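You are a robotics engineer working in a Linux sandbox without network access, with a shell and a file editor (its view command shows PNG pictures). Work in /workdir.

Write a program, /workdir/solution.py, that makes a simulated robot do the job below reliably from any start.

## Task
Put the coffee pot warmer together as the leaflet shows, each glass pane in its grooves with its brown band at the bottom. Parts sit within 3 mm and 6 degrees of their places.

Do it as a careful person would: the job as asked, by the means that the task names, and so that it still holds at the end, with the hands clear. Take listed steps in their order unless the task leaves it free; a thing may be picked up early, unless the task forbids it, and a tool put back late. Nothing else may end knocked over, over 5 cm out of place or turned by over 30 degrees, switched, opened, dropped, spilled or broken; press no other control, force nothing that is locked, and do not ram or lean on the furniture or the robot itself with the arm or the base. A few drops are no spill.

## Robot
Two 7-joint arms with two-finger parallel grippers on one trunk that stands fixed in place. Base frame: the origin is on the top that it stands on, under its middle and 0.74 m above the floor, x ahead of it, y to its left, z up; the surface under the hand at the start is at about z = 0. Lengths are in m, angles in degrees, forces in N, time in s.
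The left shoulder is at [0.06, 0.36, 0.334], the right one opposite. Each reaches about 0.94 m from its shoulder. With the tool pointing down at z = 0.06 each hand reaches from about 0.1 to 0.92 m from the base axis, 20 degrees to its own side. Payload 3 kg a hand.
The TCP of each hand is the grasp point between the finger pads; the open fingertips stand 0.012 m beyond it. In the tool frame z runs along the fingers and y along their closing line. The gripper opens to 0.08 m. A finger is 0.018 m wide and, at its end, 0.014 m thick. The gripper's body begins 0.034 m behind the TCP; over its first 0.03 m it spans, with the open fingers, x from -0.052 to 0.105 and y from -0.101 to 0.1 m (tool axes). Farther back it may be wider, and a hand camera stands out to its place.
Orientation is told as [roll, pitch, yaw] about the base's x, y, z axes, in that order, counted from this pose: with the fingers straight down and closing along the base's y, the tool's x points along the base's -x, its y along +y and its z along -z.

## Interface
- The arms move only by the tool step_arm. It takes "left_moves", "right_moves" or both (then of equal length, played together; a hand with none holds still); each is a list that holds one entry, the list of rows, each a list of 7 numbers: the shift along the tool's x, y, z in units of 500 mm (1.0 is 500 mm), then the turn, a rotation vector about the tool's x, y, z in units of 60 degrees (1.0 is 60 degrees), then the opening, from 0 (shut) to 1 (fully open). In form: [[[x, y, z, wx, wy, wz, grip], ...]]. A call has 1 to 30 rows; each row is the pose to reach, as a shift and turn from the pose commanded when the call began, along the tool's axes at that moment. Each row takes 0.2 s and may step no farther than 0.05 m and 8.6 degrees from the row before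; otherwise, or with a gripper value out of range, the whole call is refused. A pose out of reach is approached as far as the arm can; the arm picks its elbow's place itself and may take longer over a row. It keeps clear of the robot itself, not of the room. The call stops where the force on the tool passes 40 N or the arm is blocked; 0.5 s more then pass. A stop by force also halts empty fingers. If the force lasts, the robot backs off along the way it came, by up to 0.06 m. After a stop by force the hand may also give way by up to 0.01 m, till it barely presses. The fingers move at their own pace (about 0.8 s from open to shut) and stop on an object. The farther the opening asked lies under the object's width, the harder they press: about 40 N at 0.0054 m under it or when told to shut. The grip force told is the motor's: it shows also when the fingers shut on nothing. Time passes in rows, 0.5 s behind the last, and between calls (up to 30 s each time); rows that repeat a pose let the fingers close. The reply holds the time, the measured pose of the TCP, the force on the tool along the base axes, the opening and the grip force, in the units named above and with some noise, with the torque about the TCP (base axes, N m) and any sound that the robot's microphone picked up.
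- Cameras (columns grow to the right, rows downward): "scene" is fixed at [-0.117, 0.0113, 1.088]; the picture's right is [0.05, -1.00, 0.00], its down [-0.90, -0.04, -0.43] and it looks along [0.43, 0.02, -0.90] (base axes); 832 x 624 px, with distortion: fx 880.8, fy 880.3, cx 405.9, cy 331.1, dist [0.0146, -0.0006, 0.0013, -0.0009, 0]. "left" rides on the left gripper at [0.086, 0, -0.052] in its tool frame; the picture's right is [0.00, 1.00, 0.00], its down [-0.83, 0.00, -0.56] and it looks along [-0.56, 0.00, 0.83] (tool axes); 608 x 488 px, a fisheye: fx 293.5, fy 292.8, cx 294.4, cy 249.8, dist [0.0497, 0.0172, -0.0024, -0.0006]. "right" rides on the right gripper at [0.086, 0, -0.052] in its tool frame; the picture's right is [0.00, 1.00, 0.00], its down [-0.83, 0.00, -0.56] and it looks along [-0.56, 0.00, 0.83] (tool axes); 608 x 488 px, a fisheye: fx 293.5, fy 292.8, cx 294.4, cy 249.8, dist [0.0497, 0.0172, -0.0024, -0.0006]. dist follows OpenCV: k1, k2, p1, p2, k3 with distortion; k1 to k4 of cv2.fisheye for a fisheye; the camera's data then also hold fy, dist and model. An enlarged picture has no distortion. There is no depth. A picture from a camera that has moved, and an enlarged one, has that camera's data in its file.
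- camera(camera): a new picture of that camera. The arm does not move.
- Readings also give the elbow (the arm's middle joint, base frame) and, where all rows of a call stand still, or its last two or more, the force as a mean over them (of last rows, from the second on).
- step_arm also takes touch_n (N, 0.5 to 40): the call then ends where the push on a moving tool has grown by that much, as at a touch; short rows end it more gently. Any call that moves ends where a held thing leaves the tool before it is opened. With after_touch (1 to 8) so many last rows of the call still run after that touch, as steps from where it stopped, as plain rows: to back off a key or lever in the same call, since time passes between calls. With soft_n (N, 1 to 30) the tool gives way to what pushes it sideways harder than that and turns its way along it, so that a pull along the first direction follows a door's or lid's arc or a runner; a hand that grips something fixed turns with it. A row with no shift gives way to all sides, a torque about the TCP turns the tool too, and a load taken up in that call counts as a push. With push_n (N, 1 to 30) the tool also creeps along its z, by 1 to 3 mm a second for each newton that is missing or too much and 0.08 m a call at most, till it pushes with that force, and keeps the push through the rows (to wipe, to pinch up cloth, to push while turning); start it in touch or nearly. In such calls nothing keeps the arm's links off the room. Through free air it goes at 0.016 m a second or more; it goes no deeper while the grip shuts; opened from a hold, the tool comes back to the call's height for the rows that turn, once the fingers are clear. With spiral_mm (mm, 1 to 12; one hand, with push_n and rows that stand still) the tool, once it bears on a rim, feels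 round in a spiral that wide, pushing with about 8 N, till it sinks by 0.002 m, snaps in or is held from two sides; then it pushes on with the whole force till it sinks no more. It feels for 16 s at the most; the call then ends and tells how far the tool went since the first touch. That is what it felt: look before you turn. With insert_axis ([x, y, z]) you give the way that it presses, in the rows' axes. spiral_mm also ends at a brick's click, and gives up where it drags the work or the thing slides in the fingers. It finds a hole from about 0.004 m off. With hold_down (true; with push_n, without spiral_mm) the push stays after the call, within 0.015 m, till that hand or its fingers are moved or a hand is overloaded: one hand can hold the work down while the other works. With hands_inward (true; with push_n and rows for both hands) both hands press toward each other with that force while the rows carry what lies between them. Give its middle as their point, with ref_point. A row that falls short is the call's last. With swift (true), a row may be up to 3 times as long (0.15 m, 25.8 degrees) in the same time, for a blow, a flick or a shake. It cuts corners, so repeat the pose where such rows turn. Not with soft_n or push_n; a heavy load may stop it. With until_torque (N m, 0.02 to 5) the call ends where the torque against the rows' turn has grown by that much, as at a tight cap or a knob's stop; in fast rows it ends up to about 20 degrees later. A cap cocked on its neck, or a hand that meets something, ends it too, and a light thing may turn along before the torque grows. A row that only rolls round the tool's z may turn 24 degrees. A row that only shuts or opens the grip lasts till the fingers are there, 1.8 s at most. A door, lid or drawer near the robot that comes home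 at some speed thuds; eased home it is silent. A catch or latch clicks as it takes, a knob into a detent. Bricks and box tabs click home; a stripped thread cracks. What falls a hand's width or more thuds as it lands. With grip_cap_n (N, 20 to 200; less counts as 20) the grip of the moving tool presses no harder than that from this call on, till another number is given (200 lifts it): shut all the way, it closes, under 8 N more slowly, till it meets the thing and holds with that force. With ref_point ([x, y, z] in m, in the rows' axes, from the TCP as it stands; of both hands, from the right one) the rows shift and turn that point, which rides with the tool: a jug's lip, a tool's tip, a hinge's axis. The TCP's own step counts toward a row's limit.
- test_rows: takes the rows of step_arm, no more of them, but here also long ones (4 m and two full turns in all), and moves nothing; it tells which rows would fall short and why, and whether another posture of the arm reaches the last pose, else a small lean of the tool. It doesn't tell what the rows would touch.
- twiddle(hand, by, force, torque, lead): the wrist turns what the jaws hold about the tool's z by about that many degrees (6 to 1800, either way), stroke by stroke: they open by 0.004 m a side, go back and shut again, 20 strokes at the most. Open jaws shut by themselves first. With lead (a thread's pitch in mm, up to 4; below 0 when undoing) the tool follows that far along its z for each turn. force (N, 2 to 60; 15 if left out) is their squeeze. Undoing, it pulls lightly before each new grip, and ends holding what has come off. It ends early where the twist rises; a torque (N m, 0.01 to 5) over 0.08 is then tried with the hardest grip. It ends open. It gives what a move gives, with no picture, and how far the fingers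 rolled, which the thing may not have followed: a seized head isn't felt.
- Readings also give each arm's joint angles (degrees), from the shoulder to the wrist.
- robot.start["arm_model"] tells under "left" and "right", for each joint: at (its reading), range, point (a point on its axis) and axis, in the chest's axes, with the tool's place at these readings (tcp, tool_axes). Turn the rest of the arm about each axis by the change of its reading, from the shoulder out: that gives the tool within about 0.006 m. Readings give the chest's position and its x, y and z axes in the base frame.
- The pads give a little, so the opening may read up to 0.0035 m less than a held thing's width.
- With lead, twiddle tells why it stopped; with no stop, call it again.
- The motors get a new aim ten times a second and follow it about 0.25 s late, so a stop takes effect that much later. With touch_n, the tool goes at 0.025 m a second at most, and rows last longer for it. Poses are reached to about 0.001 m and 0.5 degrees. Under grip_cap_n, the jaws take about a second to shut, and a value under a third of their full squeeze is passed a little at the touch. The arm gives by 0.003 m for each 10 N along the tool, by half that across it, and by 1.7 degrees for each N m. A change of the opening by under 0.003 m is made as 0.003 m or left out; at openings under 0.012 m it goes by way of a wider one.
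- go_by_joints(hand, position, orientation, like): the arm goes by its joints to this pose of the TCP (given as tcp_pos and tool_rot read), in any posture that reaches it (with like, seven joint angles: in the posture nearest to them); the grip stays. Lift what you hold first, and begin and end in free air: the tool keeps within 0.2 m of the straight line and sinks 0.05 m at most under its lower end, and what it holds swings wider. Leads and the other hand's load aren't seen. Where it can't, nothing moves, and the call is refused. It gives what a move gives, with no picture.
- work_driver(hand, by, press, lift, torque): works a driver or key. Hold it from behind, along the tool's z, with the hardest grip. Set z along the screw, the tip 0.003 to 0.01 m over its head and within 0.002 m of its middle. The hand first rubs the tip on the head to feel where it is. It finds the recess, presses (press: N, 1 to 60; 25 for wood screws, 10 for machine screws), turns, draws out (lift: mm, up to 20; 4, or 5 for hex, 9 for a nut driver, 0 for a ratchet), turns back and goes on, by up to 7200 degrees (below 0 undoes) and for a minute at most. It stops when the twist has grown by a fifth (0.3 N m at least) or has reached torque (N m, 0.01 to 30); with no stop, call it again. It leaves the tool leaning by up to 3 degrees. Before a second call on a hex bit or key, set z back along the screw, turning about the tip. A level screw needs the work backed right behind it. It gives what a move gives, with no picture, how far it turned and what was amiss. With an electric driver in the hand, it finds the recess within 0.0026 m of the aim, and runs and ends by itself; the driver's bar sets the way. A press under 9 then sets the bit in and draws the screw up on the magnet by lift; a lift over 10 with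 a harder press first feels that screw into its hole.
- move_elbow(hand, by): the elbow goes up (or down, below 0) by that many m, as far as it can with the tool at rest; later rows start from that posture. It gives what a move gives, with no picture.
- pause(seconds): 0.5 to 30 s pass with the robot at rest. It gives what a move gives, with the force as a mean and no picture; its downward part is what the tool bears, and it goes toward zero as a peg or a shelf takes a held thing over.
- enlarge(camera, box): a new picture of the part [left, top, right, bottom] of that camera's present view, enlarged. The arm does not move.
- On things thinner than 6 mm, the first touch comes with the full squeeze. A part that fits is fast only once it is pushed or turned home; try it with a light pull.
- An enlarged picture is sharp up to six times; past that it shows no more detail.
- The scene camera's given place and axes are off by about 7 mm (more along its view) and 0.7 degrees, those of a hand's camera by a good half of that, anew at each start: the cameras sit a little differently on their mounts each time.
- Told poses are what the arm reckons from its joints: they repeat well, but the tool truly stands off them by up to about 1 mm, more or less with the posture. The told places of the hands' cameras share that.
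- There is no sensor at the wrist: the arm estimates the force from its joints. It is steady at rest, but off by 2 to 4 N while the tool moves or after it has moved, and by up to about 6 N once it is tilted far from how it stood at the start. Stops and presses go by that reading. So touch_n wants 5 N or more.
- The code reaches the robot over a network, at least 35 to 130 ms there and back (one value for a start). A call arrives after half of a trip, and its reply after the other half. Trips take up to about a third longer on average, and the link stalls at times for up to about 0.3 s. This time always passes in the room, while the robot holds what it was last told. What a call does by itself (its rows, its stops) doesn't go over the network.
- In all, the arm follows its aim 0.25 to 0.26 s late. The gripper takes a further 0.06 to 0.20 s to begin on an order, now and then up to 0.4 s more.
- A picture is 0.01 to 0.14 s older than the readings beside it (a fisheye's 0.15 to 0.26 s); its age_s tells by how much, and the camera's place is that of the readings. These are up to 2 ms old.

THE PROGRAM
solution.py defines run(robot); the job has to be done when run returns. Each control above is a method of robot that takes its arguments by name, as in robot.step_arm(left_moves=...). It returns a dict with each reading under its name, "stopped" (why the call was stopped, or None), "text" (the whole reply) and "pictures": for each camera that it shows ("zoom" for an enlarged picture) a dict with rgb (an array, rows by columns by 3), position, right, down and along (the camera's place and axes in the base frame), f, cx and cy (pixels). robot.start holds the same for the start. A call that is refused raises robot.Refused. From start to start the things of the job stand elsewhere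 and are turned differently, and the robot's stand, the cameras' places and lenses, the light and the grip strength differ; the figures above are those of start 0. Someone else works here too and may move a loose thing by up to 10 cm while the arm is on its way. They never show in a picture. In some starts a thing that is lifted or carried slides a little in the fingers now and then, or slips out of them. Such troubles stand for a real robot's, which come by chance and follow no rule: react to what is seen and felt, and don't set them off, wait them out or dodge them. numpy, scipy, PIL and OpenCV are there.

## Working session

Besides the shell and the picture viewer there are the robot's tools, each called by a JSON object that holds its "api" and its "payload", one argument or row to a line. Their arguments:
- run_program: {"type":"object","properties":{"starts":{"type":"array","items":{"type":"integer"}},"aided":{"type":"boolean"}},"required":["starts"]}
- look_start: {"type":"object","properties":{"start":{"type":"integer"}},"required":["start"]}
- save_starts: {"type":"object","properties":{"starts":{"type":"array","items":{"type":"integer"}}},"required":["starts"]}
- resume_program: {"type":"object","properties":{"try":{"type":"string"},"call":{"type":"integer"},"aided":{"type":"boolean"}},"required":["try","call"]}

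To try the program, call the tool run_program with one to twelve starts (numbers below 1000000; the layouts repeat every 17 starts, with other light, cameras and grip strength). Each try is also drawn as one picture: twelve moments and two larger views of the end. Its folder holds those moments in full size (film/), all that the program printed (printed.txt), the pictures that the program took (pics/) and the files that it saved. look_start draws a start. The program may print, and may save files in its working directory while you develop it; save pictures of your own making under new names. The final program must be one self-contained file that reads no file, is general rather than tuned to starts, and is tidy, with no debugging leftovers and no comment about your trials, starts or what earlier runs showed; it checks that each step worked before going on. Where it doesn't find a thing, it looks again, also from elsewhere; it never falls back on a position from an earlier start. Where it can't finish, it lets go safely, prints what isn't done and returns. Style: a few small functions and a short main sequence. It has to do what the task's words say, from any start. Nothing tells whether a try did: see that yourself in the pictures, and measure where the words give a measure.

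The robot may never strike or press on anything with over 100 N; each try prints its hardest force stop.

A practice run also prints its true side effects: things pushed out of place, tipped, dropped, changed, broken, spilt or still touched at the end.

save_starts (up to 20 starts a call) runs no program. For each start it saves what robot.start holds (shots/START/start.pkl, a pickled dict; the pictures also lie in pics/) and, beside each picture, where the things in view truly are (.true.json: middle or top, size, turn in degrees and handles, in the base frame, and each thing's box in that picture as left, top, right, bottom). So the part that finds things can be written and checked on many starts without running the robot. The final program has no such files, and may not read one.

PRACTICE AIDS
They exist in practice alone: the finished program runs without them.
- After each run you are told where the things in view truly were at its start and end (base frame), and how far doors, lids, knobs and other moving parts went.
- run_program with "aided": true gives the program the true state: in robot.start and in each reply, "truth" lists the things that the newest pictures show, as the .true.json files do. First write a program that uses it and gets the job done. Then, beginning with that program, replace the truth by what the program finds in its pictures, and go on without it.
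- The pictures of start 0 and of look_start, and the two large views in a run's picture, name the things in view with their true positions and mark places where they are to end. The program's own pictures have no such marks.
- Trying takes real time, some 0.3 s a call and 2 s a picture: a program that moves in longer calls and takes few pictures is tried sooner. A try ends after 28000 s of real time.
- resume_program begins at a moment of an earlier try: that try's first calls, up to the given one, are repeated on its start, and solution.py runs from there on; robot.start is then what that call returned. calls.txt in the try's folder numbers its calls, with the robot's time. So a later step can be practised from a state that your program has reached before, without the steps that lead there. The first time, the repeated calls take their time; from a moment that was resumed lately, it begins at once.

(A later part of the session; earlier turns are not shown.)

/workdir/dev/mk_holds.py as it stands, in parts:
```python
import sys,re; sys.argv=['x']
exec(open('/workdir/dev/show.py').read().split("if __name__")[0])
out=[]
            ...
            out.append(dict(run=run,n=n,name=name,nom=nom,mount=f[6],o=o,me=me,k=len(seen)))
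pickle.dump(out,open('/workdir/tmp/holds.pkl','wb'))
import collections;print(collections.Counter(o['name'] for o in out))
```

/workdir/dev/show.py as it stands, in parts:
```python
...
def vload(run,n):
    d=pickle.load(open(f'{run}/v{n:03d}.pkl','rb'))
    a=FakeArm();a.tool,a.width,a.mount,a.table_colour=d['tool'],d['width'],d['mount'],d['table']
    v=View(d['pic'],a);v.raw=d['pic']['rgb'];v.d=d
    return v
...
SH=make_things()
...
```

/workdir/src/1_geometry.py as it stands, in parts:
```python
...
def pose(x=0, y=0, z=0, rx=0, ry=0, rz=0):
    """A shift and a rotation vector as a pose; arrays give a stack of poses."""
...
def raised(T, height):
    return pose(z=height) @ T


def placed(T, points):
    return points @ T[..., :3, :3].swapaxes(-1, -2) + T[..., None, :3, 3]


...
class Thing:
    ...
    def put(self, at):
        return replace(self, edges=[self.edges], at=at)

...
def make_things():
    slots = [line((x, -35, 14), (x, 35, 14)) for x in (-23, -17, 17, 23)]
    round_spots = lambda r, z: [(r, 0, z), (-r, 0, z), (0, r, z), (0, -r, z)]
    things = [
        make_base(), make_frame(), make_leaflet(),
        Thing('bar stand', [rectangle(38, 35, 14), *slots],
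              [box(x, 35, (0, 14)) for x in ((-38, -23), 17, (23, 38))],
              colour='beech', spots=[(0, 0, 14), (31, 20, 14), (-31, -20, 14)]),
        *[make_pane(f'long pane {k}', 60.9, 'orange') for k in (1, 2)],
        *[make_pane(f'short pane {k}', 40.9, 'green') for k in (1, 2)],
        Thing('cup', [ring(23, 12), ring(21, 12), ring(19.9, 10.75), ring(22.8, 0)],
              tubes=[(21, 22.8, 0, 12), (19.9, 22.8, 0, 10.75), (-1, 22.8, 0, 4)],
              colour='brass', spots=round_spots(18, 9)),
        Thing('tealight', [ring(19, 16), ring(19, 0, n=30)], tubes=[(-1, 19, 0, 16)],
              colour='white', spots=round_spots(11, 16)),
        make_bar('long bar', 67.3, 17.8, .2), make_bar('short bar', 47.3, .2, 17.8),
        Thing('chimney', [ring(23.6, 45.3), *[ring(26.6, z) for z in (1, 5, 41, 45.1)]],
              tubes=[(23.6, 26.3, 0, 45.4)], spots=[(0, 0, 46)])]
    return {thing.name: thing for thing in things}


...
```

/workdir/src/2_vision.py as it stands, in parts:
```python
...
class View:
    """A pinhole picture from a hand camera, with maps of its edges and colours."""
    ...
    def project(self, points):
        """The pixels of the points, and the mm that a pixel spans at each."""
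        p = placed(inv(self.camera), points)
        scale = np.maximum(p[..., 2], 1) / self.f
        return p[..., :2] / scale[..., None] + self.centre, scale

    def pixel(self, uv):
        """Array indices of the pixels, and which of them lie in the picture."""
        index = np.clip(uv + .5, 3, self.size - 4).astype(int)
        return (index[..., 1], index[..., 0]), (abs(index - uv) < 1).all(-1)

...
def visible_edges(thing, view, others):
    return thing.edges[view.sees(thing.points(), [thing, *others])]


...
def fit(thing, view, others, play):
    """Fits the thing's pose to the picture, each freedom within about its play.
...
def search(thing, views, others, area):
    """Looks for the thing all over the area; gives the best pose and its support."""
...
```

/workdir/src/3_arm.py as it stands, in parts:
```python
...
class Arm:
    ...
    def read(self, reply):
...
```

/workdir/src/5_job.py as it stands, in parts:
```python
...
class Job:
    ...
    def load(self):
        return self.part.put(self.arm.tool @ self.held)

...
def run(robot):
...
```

```bash
cd /workdir; export OMP_NUM_THREADS=1; sed -n '/v50 /,/FITTED/p' runs/017_start77/log.txt | cut -c1-150 | head -30;  sed -n '/v66 /,/TROUBLE/p' runs/017_start67/log.txt | cut -c1-150 | head -24; python - <<'E'
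import subprocess,cv2,numpy as np
ims=[]
for r,a in (('17:77','52'),('17:67','69'),('17:67','70'),('17:65','71')):
    subprocess.run(['python','dev/show.py',r,a]);ims.append(cv2.resize(cv2.imread('tmp/s0.png'),(750,750)))
cv2.imwrite('tmp/show.png',np.vstack([np.hstack(ims[:2]),np.hstack(ims[2:])]))
E
```

```text
[482s c271]   v50 find_in_fingers short pane 1 0.60 d[-0.05  0.25 -0.58  0.86 -0.   -0.33] err[ 0.2 -0.4 -0.3] tilt0
[483s c272] TOOK short pane 1 ('left', np.float64(5.7), np.float64(180.0), array([  0.,   0.,  63.,   0.,  -0., 180.]))
[489s c275]   v51 find_in_fingers short pane 1 0.70 d[-0.05  0.51  0.54 -0.84  0.    0.1 ] err[ 0.1 -1.2  0.5] tilt1
[489s c275]   v51 settle base 0.65 d[-0.79  0.79  0.8  -0.04 -0.01 -0.06] err[ 0.  -1.1 -4.2] tilt0
[494s c279]   v52 find_in_fingers short pane 1 0.32 d[  0.01  -0.61 -21.36  -0.35   0.     0.12] err[  0.2  -0.4 -21. ] tilt0
[494s c279] NOTE hold short pane 1 v52 [  0.06 -21.92  -0.  ] err[  0.2  -0.4 -21. ] tilt0
[494s c279]   v52 settle base 0.68 d[-0.24 -0.24 -0.12 -0.08  0.05  0.05] err[ 0.2 -1.4 -4.3] tilt0
[498s c280]     move True z171.1 off[-0.05  0.15 -0.09] goal F[-0.7, -0.3, -2.3] w3.5
[499s c281]     move True z167.1 off[ 0.45  0.05 -0.29] goal F[-0.9, 0.1, -0.8] w3.5
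[503s c282]     move True z102.6 off[-0.05  0.75  0.31] goal F[-0.7, 2.5, 2.0] w3.5
[504s c283]     move True z98.6 off[0.15 0.65 0.61] goal F[-0.9, 3.2, 1.4] w3.5
[506s c285] grip left 17 -> 17.4 F0.0 at[265.3 -66.5  99.2]
[509s c288] elbow [-53.  -13.  119.3 141.5  20.1  34.4  50.4]
[513s c291]   v53 settle base 0.73 d[-0.04 -0.44  0.03  0.02  0.1  -0.04] err[ 0.7 -1.3 -4.3] tilt0
[513s c291]   v53 settle short pane 1 0.66 d[-0.26 -1.54 -0.37 -1.37  0.18  0.06] err[ 0.8 -0.6  0.1] tilt0
[513s c291] FITTED short pane 1 [-0.26 -1.54  0.    0.    0.    0.06]
[551s c351]   v66 settle frame 0.89 d[ 0.22 -0.01 -0.29 -0.02 -0.02 -0.07] err[-0.3  0.3  0.1] tilt0
[551s c351]   v66 settle long bar 0.86 d[0.3  0.42 0.57 1.47 0.35 0.14] err[-0.5  0.7 -0.4] tilt0
[551s c351] FITTED long bar [0.24 0.77 0.   0.   0.   0.31]
[559s c355]   v67 settle short bar 0.66 d[ 0.24 -1.64 -0.15  0.1   0.02 -0.13] err[ 0.3  0.6 -0.4] tilt0
[561s c358]   v68 settle short bar 0.57 d[-0.22  0.44 -0.09  0.17  0.08 -0.11] err[ 0.5  0.2 -0.5] tilt0
[565s c361] grip left 0 -> 4.6 F22.9 at[ 124.4 -151.6   15.1]
[566s c363]   v69 find_in_fingers short bar 0.60 d[-4.49 -0.39 -1.78  0.1  -0.   -0.2 ] err[ 4.5 -0.5 -1.8] tilt0
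[566s c363] NOTE hold short bar v69 [-4.49 -1.78 -0.  ] err[ 4.5 -0.5 -1.8] tilt0
[568s c364] TOOK short bar ('left', np.float64(9.8), np.float64(0.0), array([-16.8,   0. ,  15. ,   0. ,  -0. , 180. ]))
[572s c367]   v70 find_in_fingers short bar 0.58 d[ 0.26 -0.18 -9.23 -0.1   0.    0.03] err[  3.7   0.  -10.6] tilt0
[572s c367] NOTE hold short bar v70 [ 0.26 -9.23  0.  ] err[  3.7   0.  -10.6] tilt0
[572s c367]   v70 settle frame 0.85 d[-0.33  0.47 -0.01  0.08  0.04  0.04] err[-0.8  0.   0.1] tilt0
[575s c371]   v71 find_in_fingers short bar 0.55 d[ 0.07 -0.26 -7.81  0.13  0.   -0.11] err[ 4.5  0.1 -9.5] tilt0
[575s c371]   v71 settle frame 0.85 d[ 0.26 -0.26  0.01  0.02  0.02  0.02] err[-0.5  0.3  0.1] tilt0
[577s c372]     move True z135.6 off[ 0.08 -0.37  0.61] goal F[0.3, 0.2, -0.5] w4.6
[578s c373]     move True z131.6 off[-0.12 -0.07 -0.09] goal F[0.2, -0.5, -0.3] w4.6
[579s c374]     move True z119.1 off[-0.22 -0.37  0.31] goal F[-0.1, -0.5, -1.0] w4.6
[581s c375]     move True z115.1 off[-0.12 -0.27  0.41] goal F[-1.0, 0.4, 0.4] w4.6
[581s c376]     move True z113.6 off[ 0.08 -0.47  1.01] goal F[-0.6, 0.1, 1.2] w4.6
[583s c378] grip left 28 -> 27.7 F0.0 at[327.5  19.9 113.7]
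[586s c381] elbow [ 25.7  -2.3  26.5 150.2   2.2  31.7  49.9]
[590s c384]   v72 settle frame 0.87 d[-0.13  0.11  0.15 -0.04 -0.01 -0.03] err[-0.7  0.2  0.2] tilt0
[590s c384]   v72 settle short bar 0.32 d[ 2.71  2.87  0.91 -0.45  0.54 -0.31] err[ 0.5 -2.7 -9. ] tilt0
[590s c384] TROUBLE the short bar is not seen in its place
```

View /workdir/tmp/show.png

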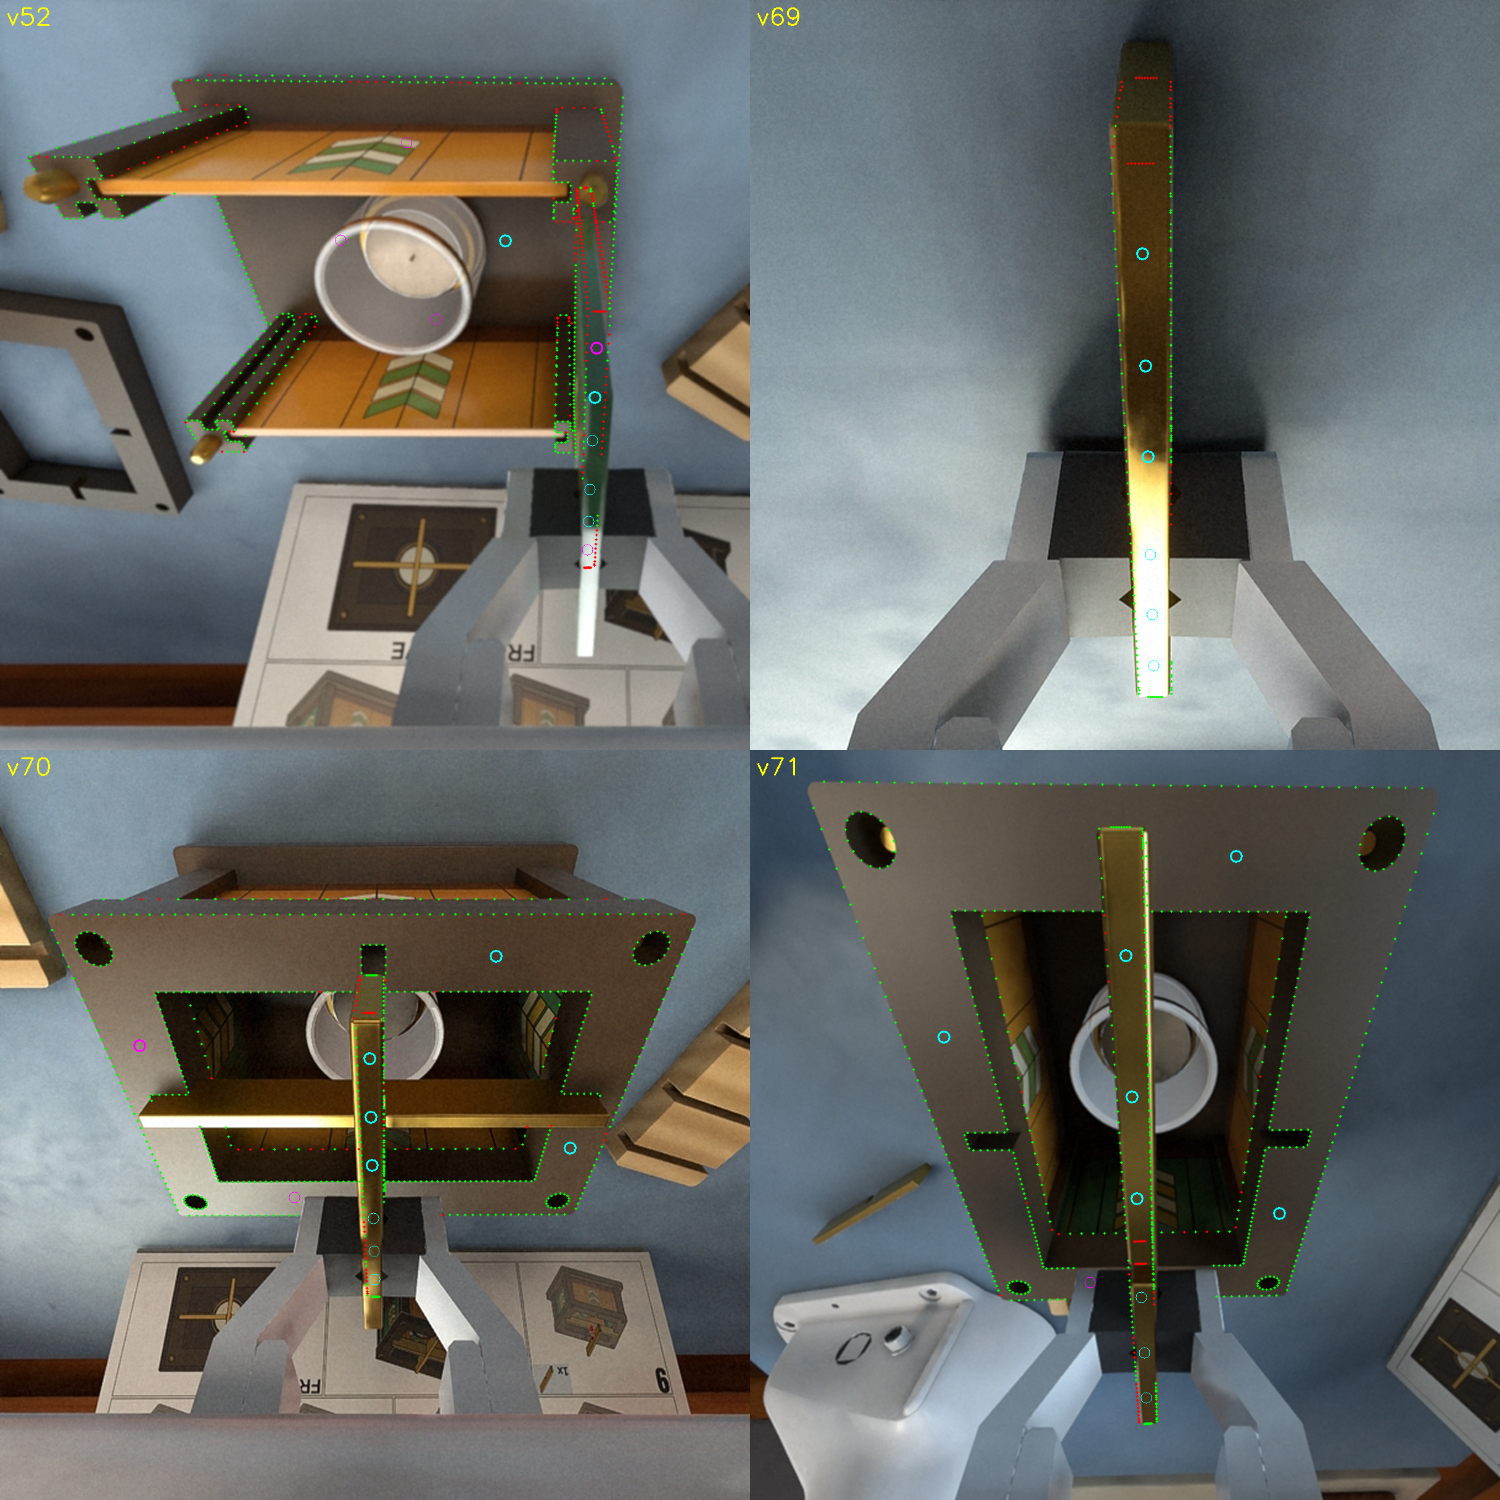

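```bash
cd /workdir; export OMP_NUM_THREADS=1; python dev/mk_holds.py >/dev/null
cat > dev/t_hold.py <<'E'
"""t_hold.py NAME v|b|- 'a=1,b=2' ... : hold estimator variants against truth"""
import sys,re; B=sys.argv[1:]; sys.argv=['x']
exec(open('/workdir/dev/show.py').read().split("if __name__")[0])
def steps(self,P):
    slope = norm(cv2.blur(cv2.Sobel(self.image, cv2.CV_32F, 0, 1, scale=.125), (P['bw'], 1)), axis=2)
    ridge = np.maximum(slope - cv2.blur(slope, (1, P['rw'])), 0) ** 2
    return maximum_filter1d(ridge / (ridge + P['c']**2), P['w'], axis=0)
def hold_moves(P):
    r=np.random.default_rng(0);n=P['n']
    kinds=[(1-P['ps']-P['pp'],(P['sx'],1,.35),0),(P['ps'],(P['sx'],1,P['st']),20),(P['pp'],(2,3,5),6)]
    return np.vstack([r.normal(0,s,(n,3))+np.outer(r.random(n),(0,d,0)) for _,s,d in kinds]),np.repeat([k[0] for k in kinds],n)
def measure(part,view,P):
    tool=view.hand.at
    part=part.put(fit(part, view, [], (.01, 1, .01, .5, .01, .01 if part.tubes else .5))[0]) if P['lat'] else part
    edges=visible_edges(part,view,[]);ends=edges[abs(edges[:,4])>.9,:3]
    if len(ends)>40: ends=ends[::len(ends)//40+1]
    moved=lambda x: raised(tool @ pose(x[...,0], ry=x[...,2]) @ inv(tool) @ part.at, -x[...,1])
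    x,w=P['moves'];index,inside=view.pixel(view.project(placed(moved(x),ends))[0])
    ll=np.where(inside,steps(view,P)[index],.2).sum(1)*P['g']/8
    w=w*np.exp(ll-ll.max());w/=w.sum()
    mode=np.array([c[np.argsort(c)][np.searchsorted(np.cumsum(w[np.argsort(c)]),.5)] for c in x.T])
    near=w*(norm(x-mode,axis=1)<3);best=near@x/max(near.sum(),1e-9)
    return *fit(part.put(moved(best)), view, [], (.01, 1, .01, .3, .01, .01 if part.tubes else .3)),np.r_[best,near.sum()]
H=[h for h in pickle.load(open('/workdir/tmp/holds.pkl','rb')) if re.search(B[0],h['name']) and (h['k']<4 or h['k']%2==0 and h['k']<14 and h['name']!='tealight') and h['o']['tilt']<15]
D=dict(bw=7,rw=11,c=1.,w=3,n=4000,ps=.15,pp=.05,sx=1,st=.5,g=5,lat=1)
V={}
for a in B[2:]: V[a]={**D,**eval(f'dict({a})')};V[a]['moves']=hold_moves(V[a])
res={k:[] for k in V};import collections;cnt=collections.Counter((h['run'],h['name']) for h in H);W=np.array([cnt[h['run'],h['name']]**-.5 for h in H]);W/=W.sum()
View.edge_maps=lambda s:None
for h in H:
    v=vload(h['run'],h['n']);v.arm.mount=h['mount'];part=SH[h['name']].put(v.hand.at@h['nom']);s=f"{h['run'][-10:]} {h['name']} v{h['n']} k{h['k']} T{h['o']['tilt']}";bad=0
    for key,P in V.items():
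        at,sup,k=measure(part,v,P)
        e=placed(at,np.array([[0,0,part.edges[:,2].max()/2]]))[0]-np.array(h['o']['centre'])*1000-h['me']
        tl=np.degrees(np.arccos(min(1,at[2,2])));r=(e[:2]@v.hand.at[:2,0]/norm(v.hand.at[:2,0]),e[2],tl-h['o']['tilt']);res[key].append(r)
        s+=f' | {r[0]:4.1f} {r[1]:4.1f} {r[2]:4.1f} {sup:.2f}';bad=bad or (abs(np.array(r))>(1.8,2.5,2.5)).any()
    if B[1]=='v' or B[1]=='b' and bad: print(s,np.array(k).round(1))
for k,r in res.items(): r=np.array(r);print(f'{k:22s} mean',W@r,'rms',(W@r**2)**.5,'med',np.median(abs(r),0),'gross',(abs(r)>(1.5,2.5,2)).sum(0),len(r))
E
(time python dev/t_hold.py "short pane" - "" "c=2" "c=.5" "g=3" "g=8" "lat=0" > tmp/a.txt 2>&1) 2>&1 | grep real & python dev/t_hold.py "bar" - "" "c=2" "c=.5" "g=3" "g=8" "lat=0" > tmp/b.txt 2>&1; wait; cat tmp/a.txt tmp/b.txt
```

```text
real	1m21.474s
                       mean [-0.18  0.02  0.14] rms [0.57 0.44 0.41] med [0.43 0.32 0.28] gross [0 0 0] 129
c=2                    mean [-0.16  0.01  0.14] rms [0.56 0.41 0.4 ] med [0.41 0.3  0.28] gross [0 0 0] 129
c=.5                   mean [-0.22  0.02  0.14] rms [0.6  0.49 0.41] med [0.43 0.32 0.26] gross [1 0 0] 129
g=3                    mean [-0.24  0.12  0.13] rms [0.61 1.31 0.41] med [0.44 0.34 0.25] gross [1 4 0] 129
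g=8                    mean [-0.15  0.02  0.15] rms [0.57 0.43 0.4 ] med [0.41 0.3  0.29] gross [1 0 0] 129
lat=0                  mean [-0.19  0.02  0.13] rms [0.59 0.57 0.4 ] med [0.43 0.32 0.28] gross [0 1 0] 129
                       mean [-0.36 -0.49  0.04] rms [0.98 1.2  0.8 ] med [0.53 0.62 0.5 ] gross [22  4  2] 107
c=2                    mean [-0.36 -0.49  0.05] rms [0.97 1.21 0.81] med [0.52 0.65 0.52] gross [22  4  2] 107
c=.5                   mean [-0.4  -0.44  0.03] rms [1.1  0.94 0.8 ] med [0.54 0.62 0.49] gross [22  3  2] 107
g=3                    mean [-0.46 -0.5   0.03] rms [1.18 0.96 0.79] med [0.57 0.67 0.49] gross [23  2  2] 107
g=8                    mean [-0.34 -0.45  0.09] rms [0.94 1.19 0.75] med [0.53 0.63 0.48] gross [21  3  2] 107
lat=0                  mean [-0.37 -0.5  -0.08] rms [0.97 1.19 0.75] med [0.54 0.67 0.41] gross [22  3  3] 107
```

```bash
cd /workdir; export OMP_NUM_THREADS=1; python dev/t_hold.py "bar" b "c=1.5,g=6" > tmp/b.txt 2>&1 & (for n in "long pane" frame cup chim tea; do echo $n; python dev/t_hold.py "$n" b "c=1.5,g=6" | tail -8; done) > tmp/a.txt 2>&1; wait; cat tmp/b.txt tmp/a.txt
```

```text
013_start5 long bar v16 k1 T4 | -1.1 -0.2 -3.1 0.45 [-0.6 -0.1 -0.8  0.3]
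15_start40 short bar v97 k3 T1 | -1.9 -1.9 -0.6 0.76 [-0.1  0.1  0.3  1. ]
15_start40 short bar v98 k4 T2 | -2.2 -1.5 -1.8 0.75 [-0.1  0.3  0.3  1. ]
15_start40 short bar v100 k6 T1 | -1.9 -1.4 -0.5 0.81 [ 0.2 -0.   0.1  1. ]
15_start40 short bar v102 k8 T1 | -1.9 -1.3 -0.7 0.80 [0.2 0.2 0.1 1. ]
15_start40 short bar v104 k10 T1 | -2.3 -1.2 -0.8 0.83 [0.4 0.2 0.  1. ]
15_start40 short bar v126 k3 T2 | -2.5 -1.6 -1.8 0.74 [-0.3  0.1  0.4  1. ]
15_start40 short bar v127 k4 T2 | -2.7 -1.6 -1.4 0.77 [-0.3  0.4  0.4  1. ]
15_start40 short bar v129 k6 T1 | -2.5 -1.0 -0.8 0.83 [ 0.2 -0.3  0.   1. ]
15_start40 short bar v131 k8 T1 | -2.2 -1.6 -0.6 0.82 [ 0.3 -0.3 -0.   1. ]
15_start43 short bar v15 k1 T0 | -2.2 -1.0  0.6 0.70 [-0.3 -0.5  0.   1. ]
16_start55 short bar v15 k1 T0 | -2.3  0.8  1.0 0.54 [ 1.7 -0.7  0.1  0.9]
16_start60 short bar v71 k1 T3 |  1.2  2.7 -2.3 0.60 [-0.5  0.6 -0.   1. ]
16_start60 short bar v72 k2 T2 |  2.4  3.0 -1.9 0.57 [ 0.   0.6 -0.   1. ]
17_start67 short bar v70 k1 T0 | -2.9 -7.9  1.9 0.60 [1.5 6.9 2.  0.4]
17_start67 short bar v71 k2 T0 | -2.1 -1.6  0.4 0.68 [ 3.1 -0.3 -0.4  0.9]
c=1.5,g=6              mean [-0.35 -0.46  0.06] rms [0.96 1.2  0.8 ] med [0.52 0.62 0.51] gross [21  3  2] 107
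long pane
15_start43 long pane 2 v105 k1 T0 | -7.9  0.8  0.7 0.56 [-0.4 -0.3 -0.1  0.7]
15_start43 long pane 2 v106 k2 T6 | -7.4 -2.5  0.1 0.53 [0.2 1.3 0.1 0.9]
15_start43 long pane 2 v107 k3 T7 | -7.3 -3.5 -0.6 0.50 [0.4 2.6 0.1 0.4]
15_start43 long pane 2 v108 k4 T7 | -7.9 -3.6 -0.9 0.46 [0.3 2.9 0.  0.3]
15_start43 long pane 2 v110 k6 T10 | -7.3 -7.1 -4.2 0.49 [ 2.2  5.4 -0.3  0.3]
15_start43 long pane 2 v112 k8 T11 | -9.4 -9.5 -4.8 0.47 [ 0.2  7.1 -0.   1. ]
15_start43 long pane 2 v114 k10 T13 | -10.8 -3.5 -6.7 0.49 [ 0.3  0.  -0.1  0.8]
c=1.5,g=6              mean [-0.28 -0.12  0.15] rms [1.3  0.86 0.62] med [0.39 0.33 0.28] gross [11  6  4] 171
frame
c=1.5,g=6              mean [0.05 0.13 0.12] rms [0.47 0.42 0.31] med [0.4  0.3  0.27] gross [1 0 0] 66
cup
17_start71 cup v16 k1 T1 |  2.0  1.8 -0.3 0.44 [-0.6  0.1 -0.1  1. ]
17_start71 cup v18 k3 T6 |  3.4  2.3 -5.2 0.30 [ 0.1 -0.3 -0.1  0.5]
17_start71 cup v19 k4 T2 |  3.0  3.3  5.8 0.33 [ 0.4 -0.8 -0.1  0.6]
17_start71 cup v21 k6 T1 |  3.3  2.9 10.2 0.27 [ 0.3 -0.5 -0.1  0.5]
17_start71 cup v23 k8 T5 |  3.4 -3.3  6.8 0.29 [ 0.6  5.8 -0.3  0.4]
17_start71 cup v25 k10 T7 |  2.0  8.2  4.7 0.24 [-0.6  0.1  0.   0.5]
17_start71 cup v27 k12 T6 |  0.9  7.4  5.1 0.26 [-0.9 -0.1  0.   0.6]
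c=1.5,g=6              mean [-0.07 -0.35  0.33] rms [0.79 6.64 1.22] med [0.45 0.53 0.28] gross [10  7  6] 93
chim
c=1.5,g=6              mean [ 0.26  0.16 -0.18] rms [0.64 0.5  0.55] med [0.52 0.39 0.44] gross [2 0 0] 77
tea
15_start40 tealight v22 k3 T0 | -2.1 -1.1  0.3 0.53 [-0.3 -1.   0.   1. ]
15_start40 tealight v49 k1 T0 | -1.8 -1.4  0.4 0.58 [-0.4 -0.5  0.1  1. ]
15_start40 tealight v50 k2 T0 | -2.0 -1.1  1.0 0.59 [-0.5 -0.5  0.   1. ]
15_start40 tealight v51 k3 T0 | -2.3 -1.2  0.5 0.56 [-0.6 -0.8  0.1  1. ]
15_start44 tealight v15 k1 T0 |  2.0  0.2  0.0 0.59 [ 0.  -0.5 -0.   1. ]
16_start57 tealight v20 k1 T0 | -2.3 -1.0  0.6 0.52 [ 0.5 -0.9 -0.1  1. ]
16_start57 tealight v21 k2 T0 | -2.0 -0.4  0.1 0.48 [ 0.4 -0.8 -0.1  1. ]
c=1.5,g=6              mean [-0.56  0.1   0.1 ] rms [0.92 0.51 0.53] med [0.55 0.34 0.37] gross [14  0  0] 164
```

```bash
cd /workdir; export OMP_NUM_THREADS=1; sed -n '/v13 /,/v18 /p' runs/017_start71/log.txt | cut -c1-150 | head -20;  sed -n '/TOOK chim/,/FITTED/p' runs/017_start64/log.txt | cut -c1-150 | head -22; python - <<'E'
import subprocess,cv2,numpy as np
ims=[]
for r,a in (('17:71','14'),('17:71','15'),('17:71','16'),('17:64','29')):
    subprocess.run(['python','dev/show.py',r,a]);ims.append(cv2.resize(cv2.imread('tmp/s0.png'),(650,650)))
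cv2.imwrite('tmp/show.png',np.vstack([np.hstack(ims[:2]),np.hstack(ims[2:])]))
E
```

```text
[143s c63]   v13 settle cup 0.81 d[-2.08 -0.46  0.79 -0.03 -0.04 -0.  ] err[-0.5 -0.3  0.7] tilt0
[149s c66]   v14 settle cup 0.79 d[-0.06 -0.    0.04  0.04  0.04 -0.  ] err[-0.6 -0.3  0.8] tilt0
[153s c69] grip left 0 -> 44.9 F38.9 at[475.  -28.8  18.6]
[154s c71]   v15 find_in_fingers cup 0.49 d[-1.25  0.81  0.87 -0.08  0.99  0.  ] err[ 0.2 -2.2  2.2] tilt0
[156s c72] TOOK cup ('left', np.float64(7.5), np.float64(135.0), array([ 0. ,  0. , 17.3,  0. , -0. ,  0. ]))
[162s c75]   v16 find_in_fingers cup 0.43 d[ 0.34 -0.52 -0.24 -0.34 -0.5  -0.  ] err[0.1 1.4 1.6] tilt1
[162s c75]   v16 settle base 0.74 d[-0.02 -0.   -0.01  0.08  0.04 -0.  ] err[-0.2 -0.9 -5. ] tilt0
[170s c79]   v17 find_in_fingers cup 0.48 d[ 0.16 -0.48 -0.25 -0.17  0.    0.  ] err[0.7 1.3 2.2] tilt1
[170s c79]   v17 settle base 0.77 d[ 0.09  0.03  0.07 -0.1   0.03  0.03] err[-0.3 -0.8 -4.9] tilt0
[173s c80]     move True z32.2 off[0.52 0.23 0.76] goal F[0.2, 0.2, 2.2] w44.5
[174s c81]     move True z28.2 off[0.92 0.43 3.16] goal F[1.0, 3.6, 8.1] w44.5
[175s c82] NOTE retry cup
[179s c85]   v18 find_in_fingers cup 0.45 d[ 2.22 -1.   -1.43 -0.36 -8.   -0.04] err[-0.6  1.   0.4] tilt6
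[238s c133] TOOK chimney ('left', np.float64(8.3), np.float64(135.0), array([ -0.62,   0.  ,  41.61,   0.  , -12.  ,   0.  ]))
[244s c136]   v28 find_in_fingers chimney 0.61 d[ 0.08 -0.03  0.24 -0.07 -0.   -0.  ] err[0.4 1.7 1.1] tilt1
[244s c136]   v28 settle base 0.76 d[-0.14  0.04 -0.11 -0.04 -0.01  0.07] err[ 0.4 -0.2 -4.9] tilt0
[252s c140]   v29 find_in_fingers chimney 0.63 d[ 0.12 -0.26  0.04 -0.18  0.   -0.  ] err[-0.4  0.8  1.6] tilt1
[252s c140]   v29 settle base 0.72 d[-0.07 -0.01  0.06  0.11 -0.02  0.04] err[ 0.3 -0.2 -4.8] tilt0
[254s c141]     move True z70.3 off[-0.45 -0.08  0.47] goal F[-0.8, 1.3, -1.0] w51.8
[256s c142]     move True z66.3 off[-0.25  0.22 -0.33] goal F[-1.1, 1.2, -1.3] w51.8
[257s c143]     move True z57.3 off[ 0.15  0.02 -0.03] goal F[-1.3, 1.5, -1.3] w51.8
[258s c144]     move True z53.3 off[0.45 0.12 3.07] goal F[-3.2, 5.1, 6.6] w51.8
[259s c145] NOTE retry chimney
[263s c148]   v30 find_in_fingers chimney 0.60 d[ 0.12  0.18  0.26 -0.02  0.   -0.  ] err[0.8 0.9 0.9] tilt1
[263s c148]   v30 settle base 0.73 d[ 0.11  0.22 -0.23 -0.1   0.03 -0.05] err[ 0.6 -0.3 -5. ] tilt0
[271s c152]   v31 find_in_fingers chimney 0.63 d[ 0.31 -0.06  0.03 -0.05  0.    0.  ] err[0.5 0.5 0.7] tilt1
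[271s c152]   v31 settle base 0.72 d[ 0.04 -0.19  0.03  0.08 -0.02  0.07] err[ 0.3 -0.3 -5. ] tilt0
[273s c153]     move True z70.1 off[ 0.39 -0.27  0.59] goal F[-0.1, 0.1, -1.3] w51.8
[275s c154]     move True z66.1 off[-0.21  0.03  0.29] goal F[0.5, 0.6, -1.9] w51.8
[276s c155]     move True z57.1 off[-0.11 -0.07  0.09] goal F[0.4, 0.9, -0.3] w51.8
[277s c156]     move True z53.1 off[0.29 0.03 3.09] goal F[-1.5, 3.4, 6.3] w51.8
[278s c157] NOTE retry chimney
[283s c160]   v32 find_in_fingers chimney 0.65 d[ 0.15 -0.05 -0.05 -0.    0.    0.  ] err[0.6 1.2 1.2] tilt1
[283s c160]   v32 settle base 0.73 d[-0.29 -0.05 -0.09 -0.09  0.05 -0.07] err[ 0.3 -0.1 -5.1] tilt0
[290s c164]   v33 find_in_fingers chimney 0.64 d[ 0.16 -0.18  0.19 -0.1   0.    0.  ] err[0.2 0.4 1.7] tilt1
```

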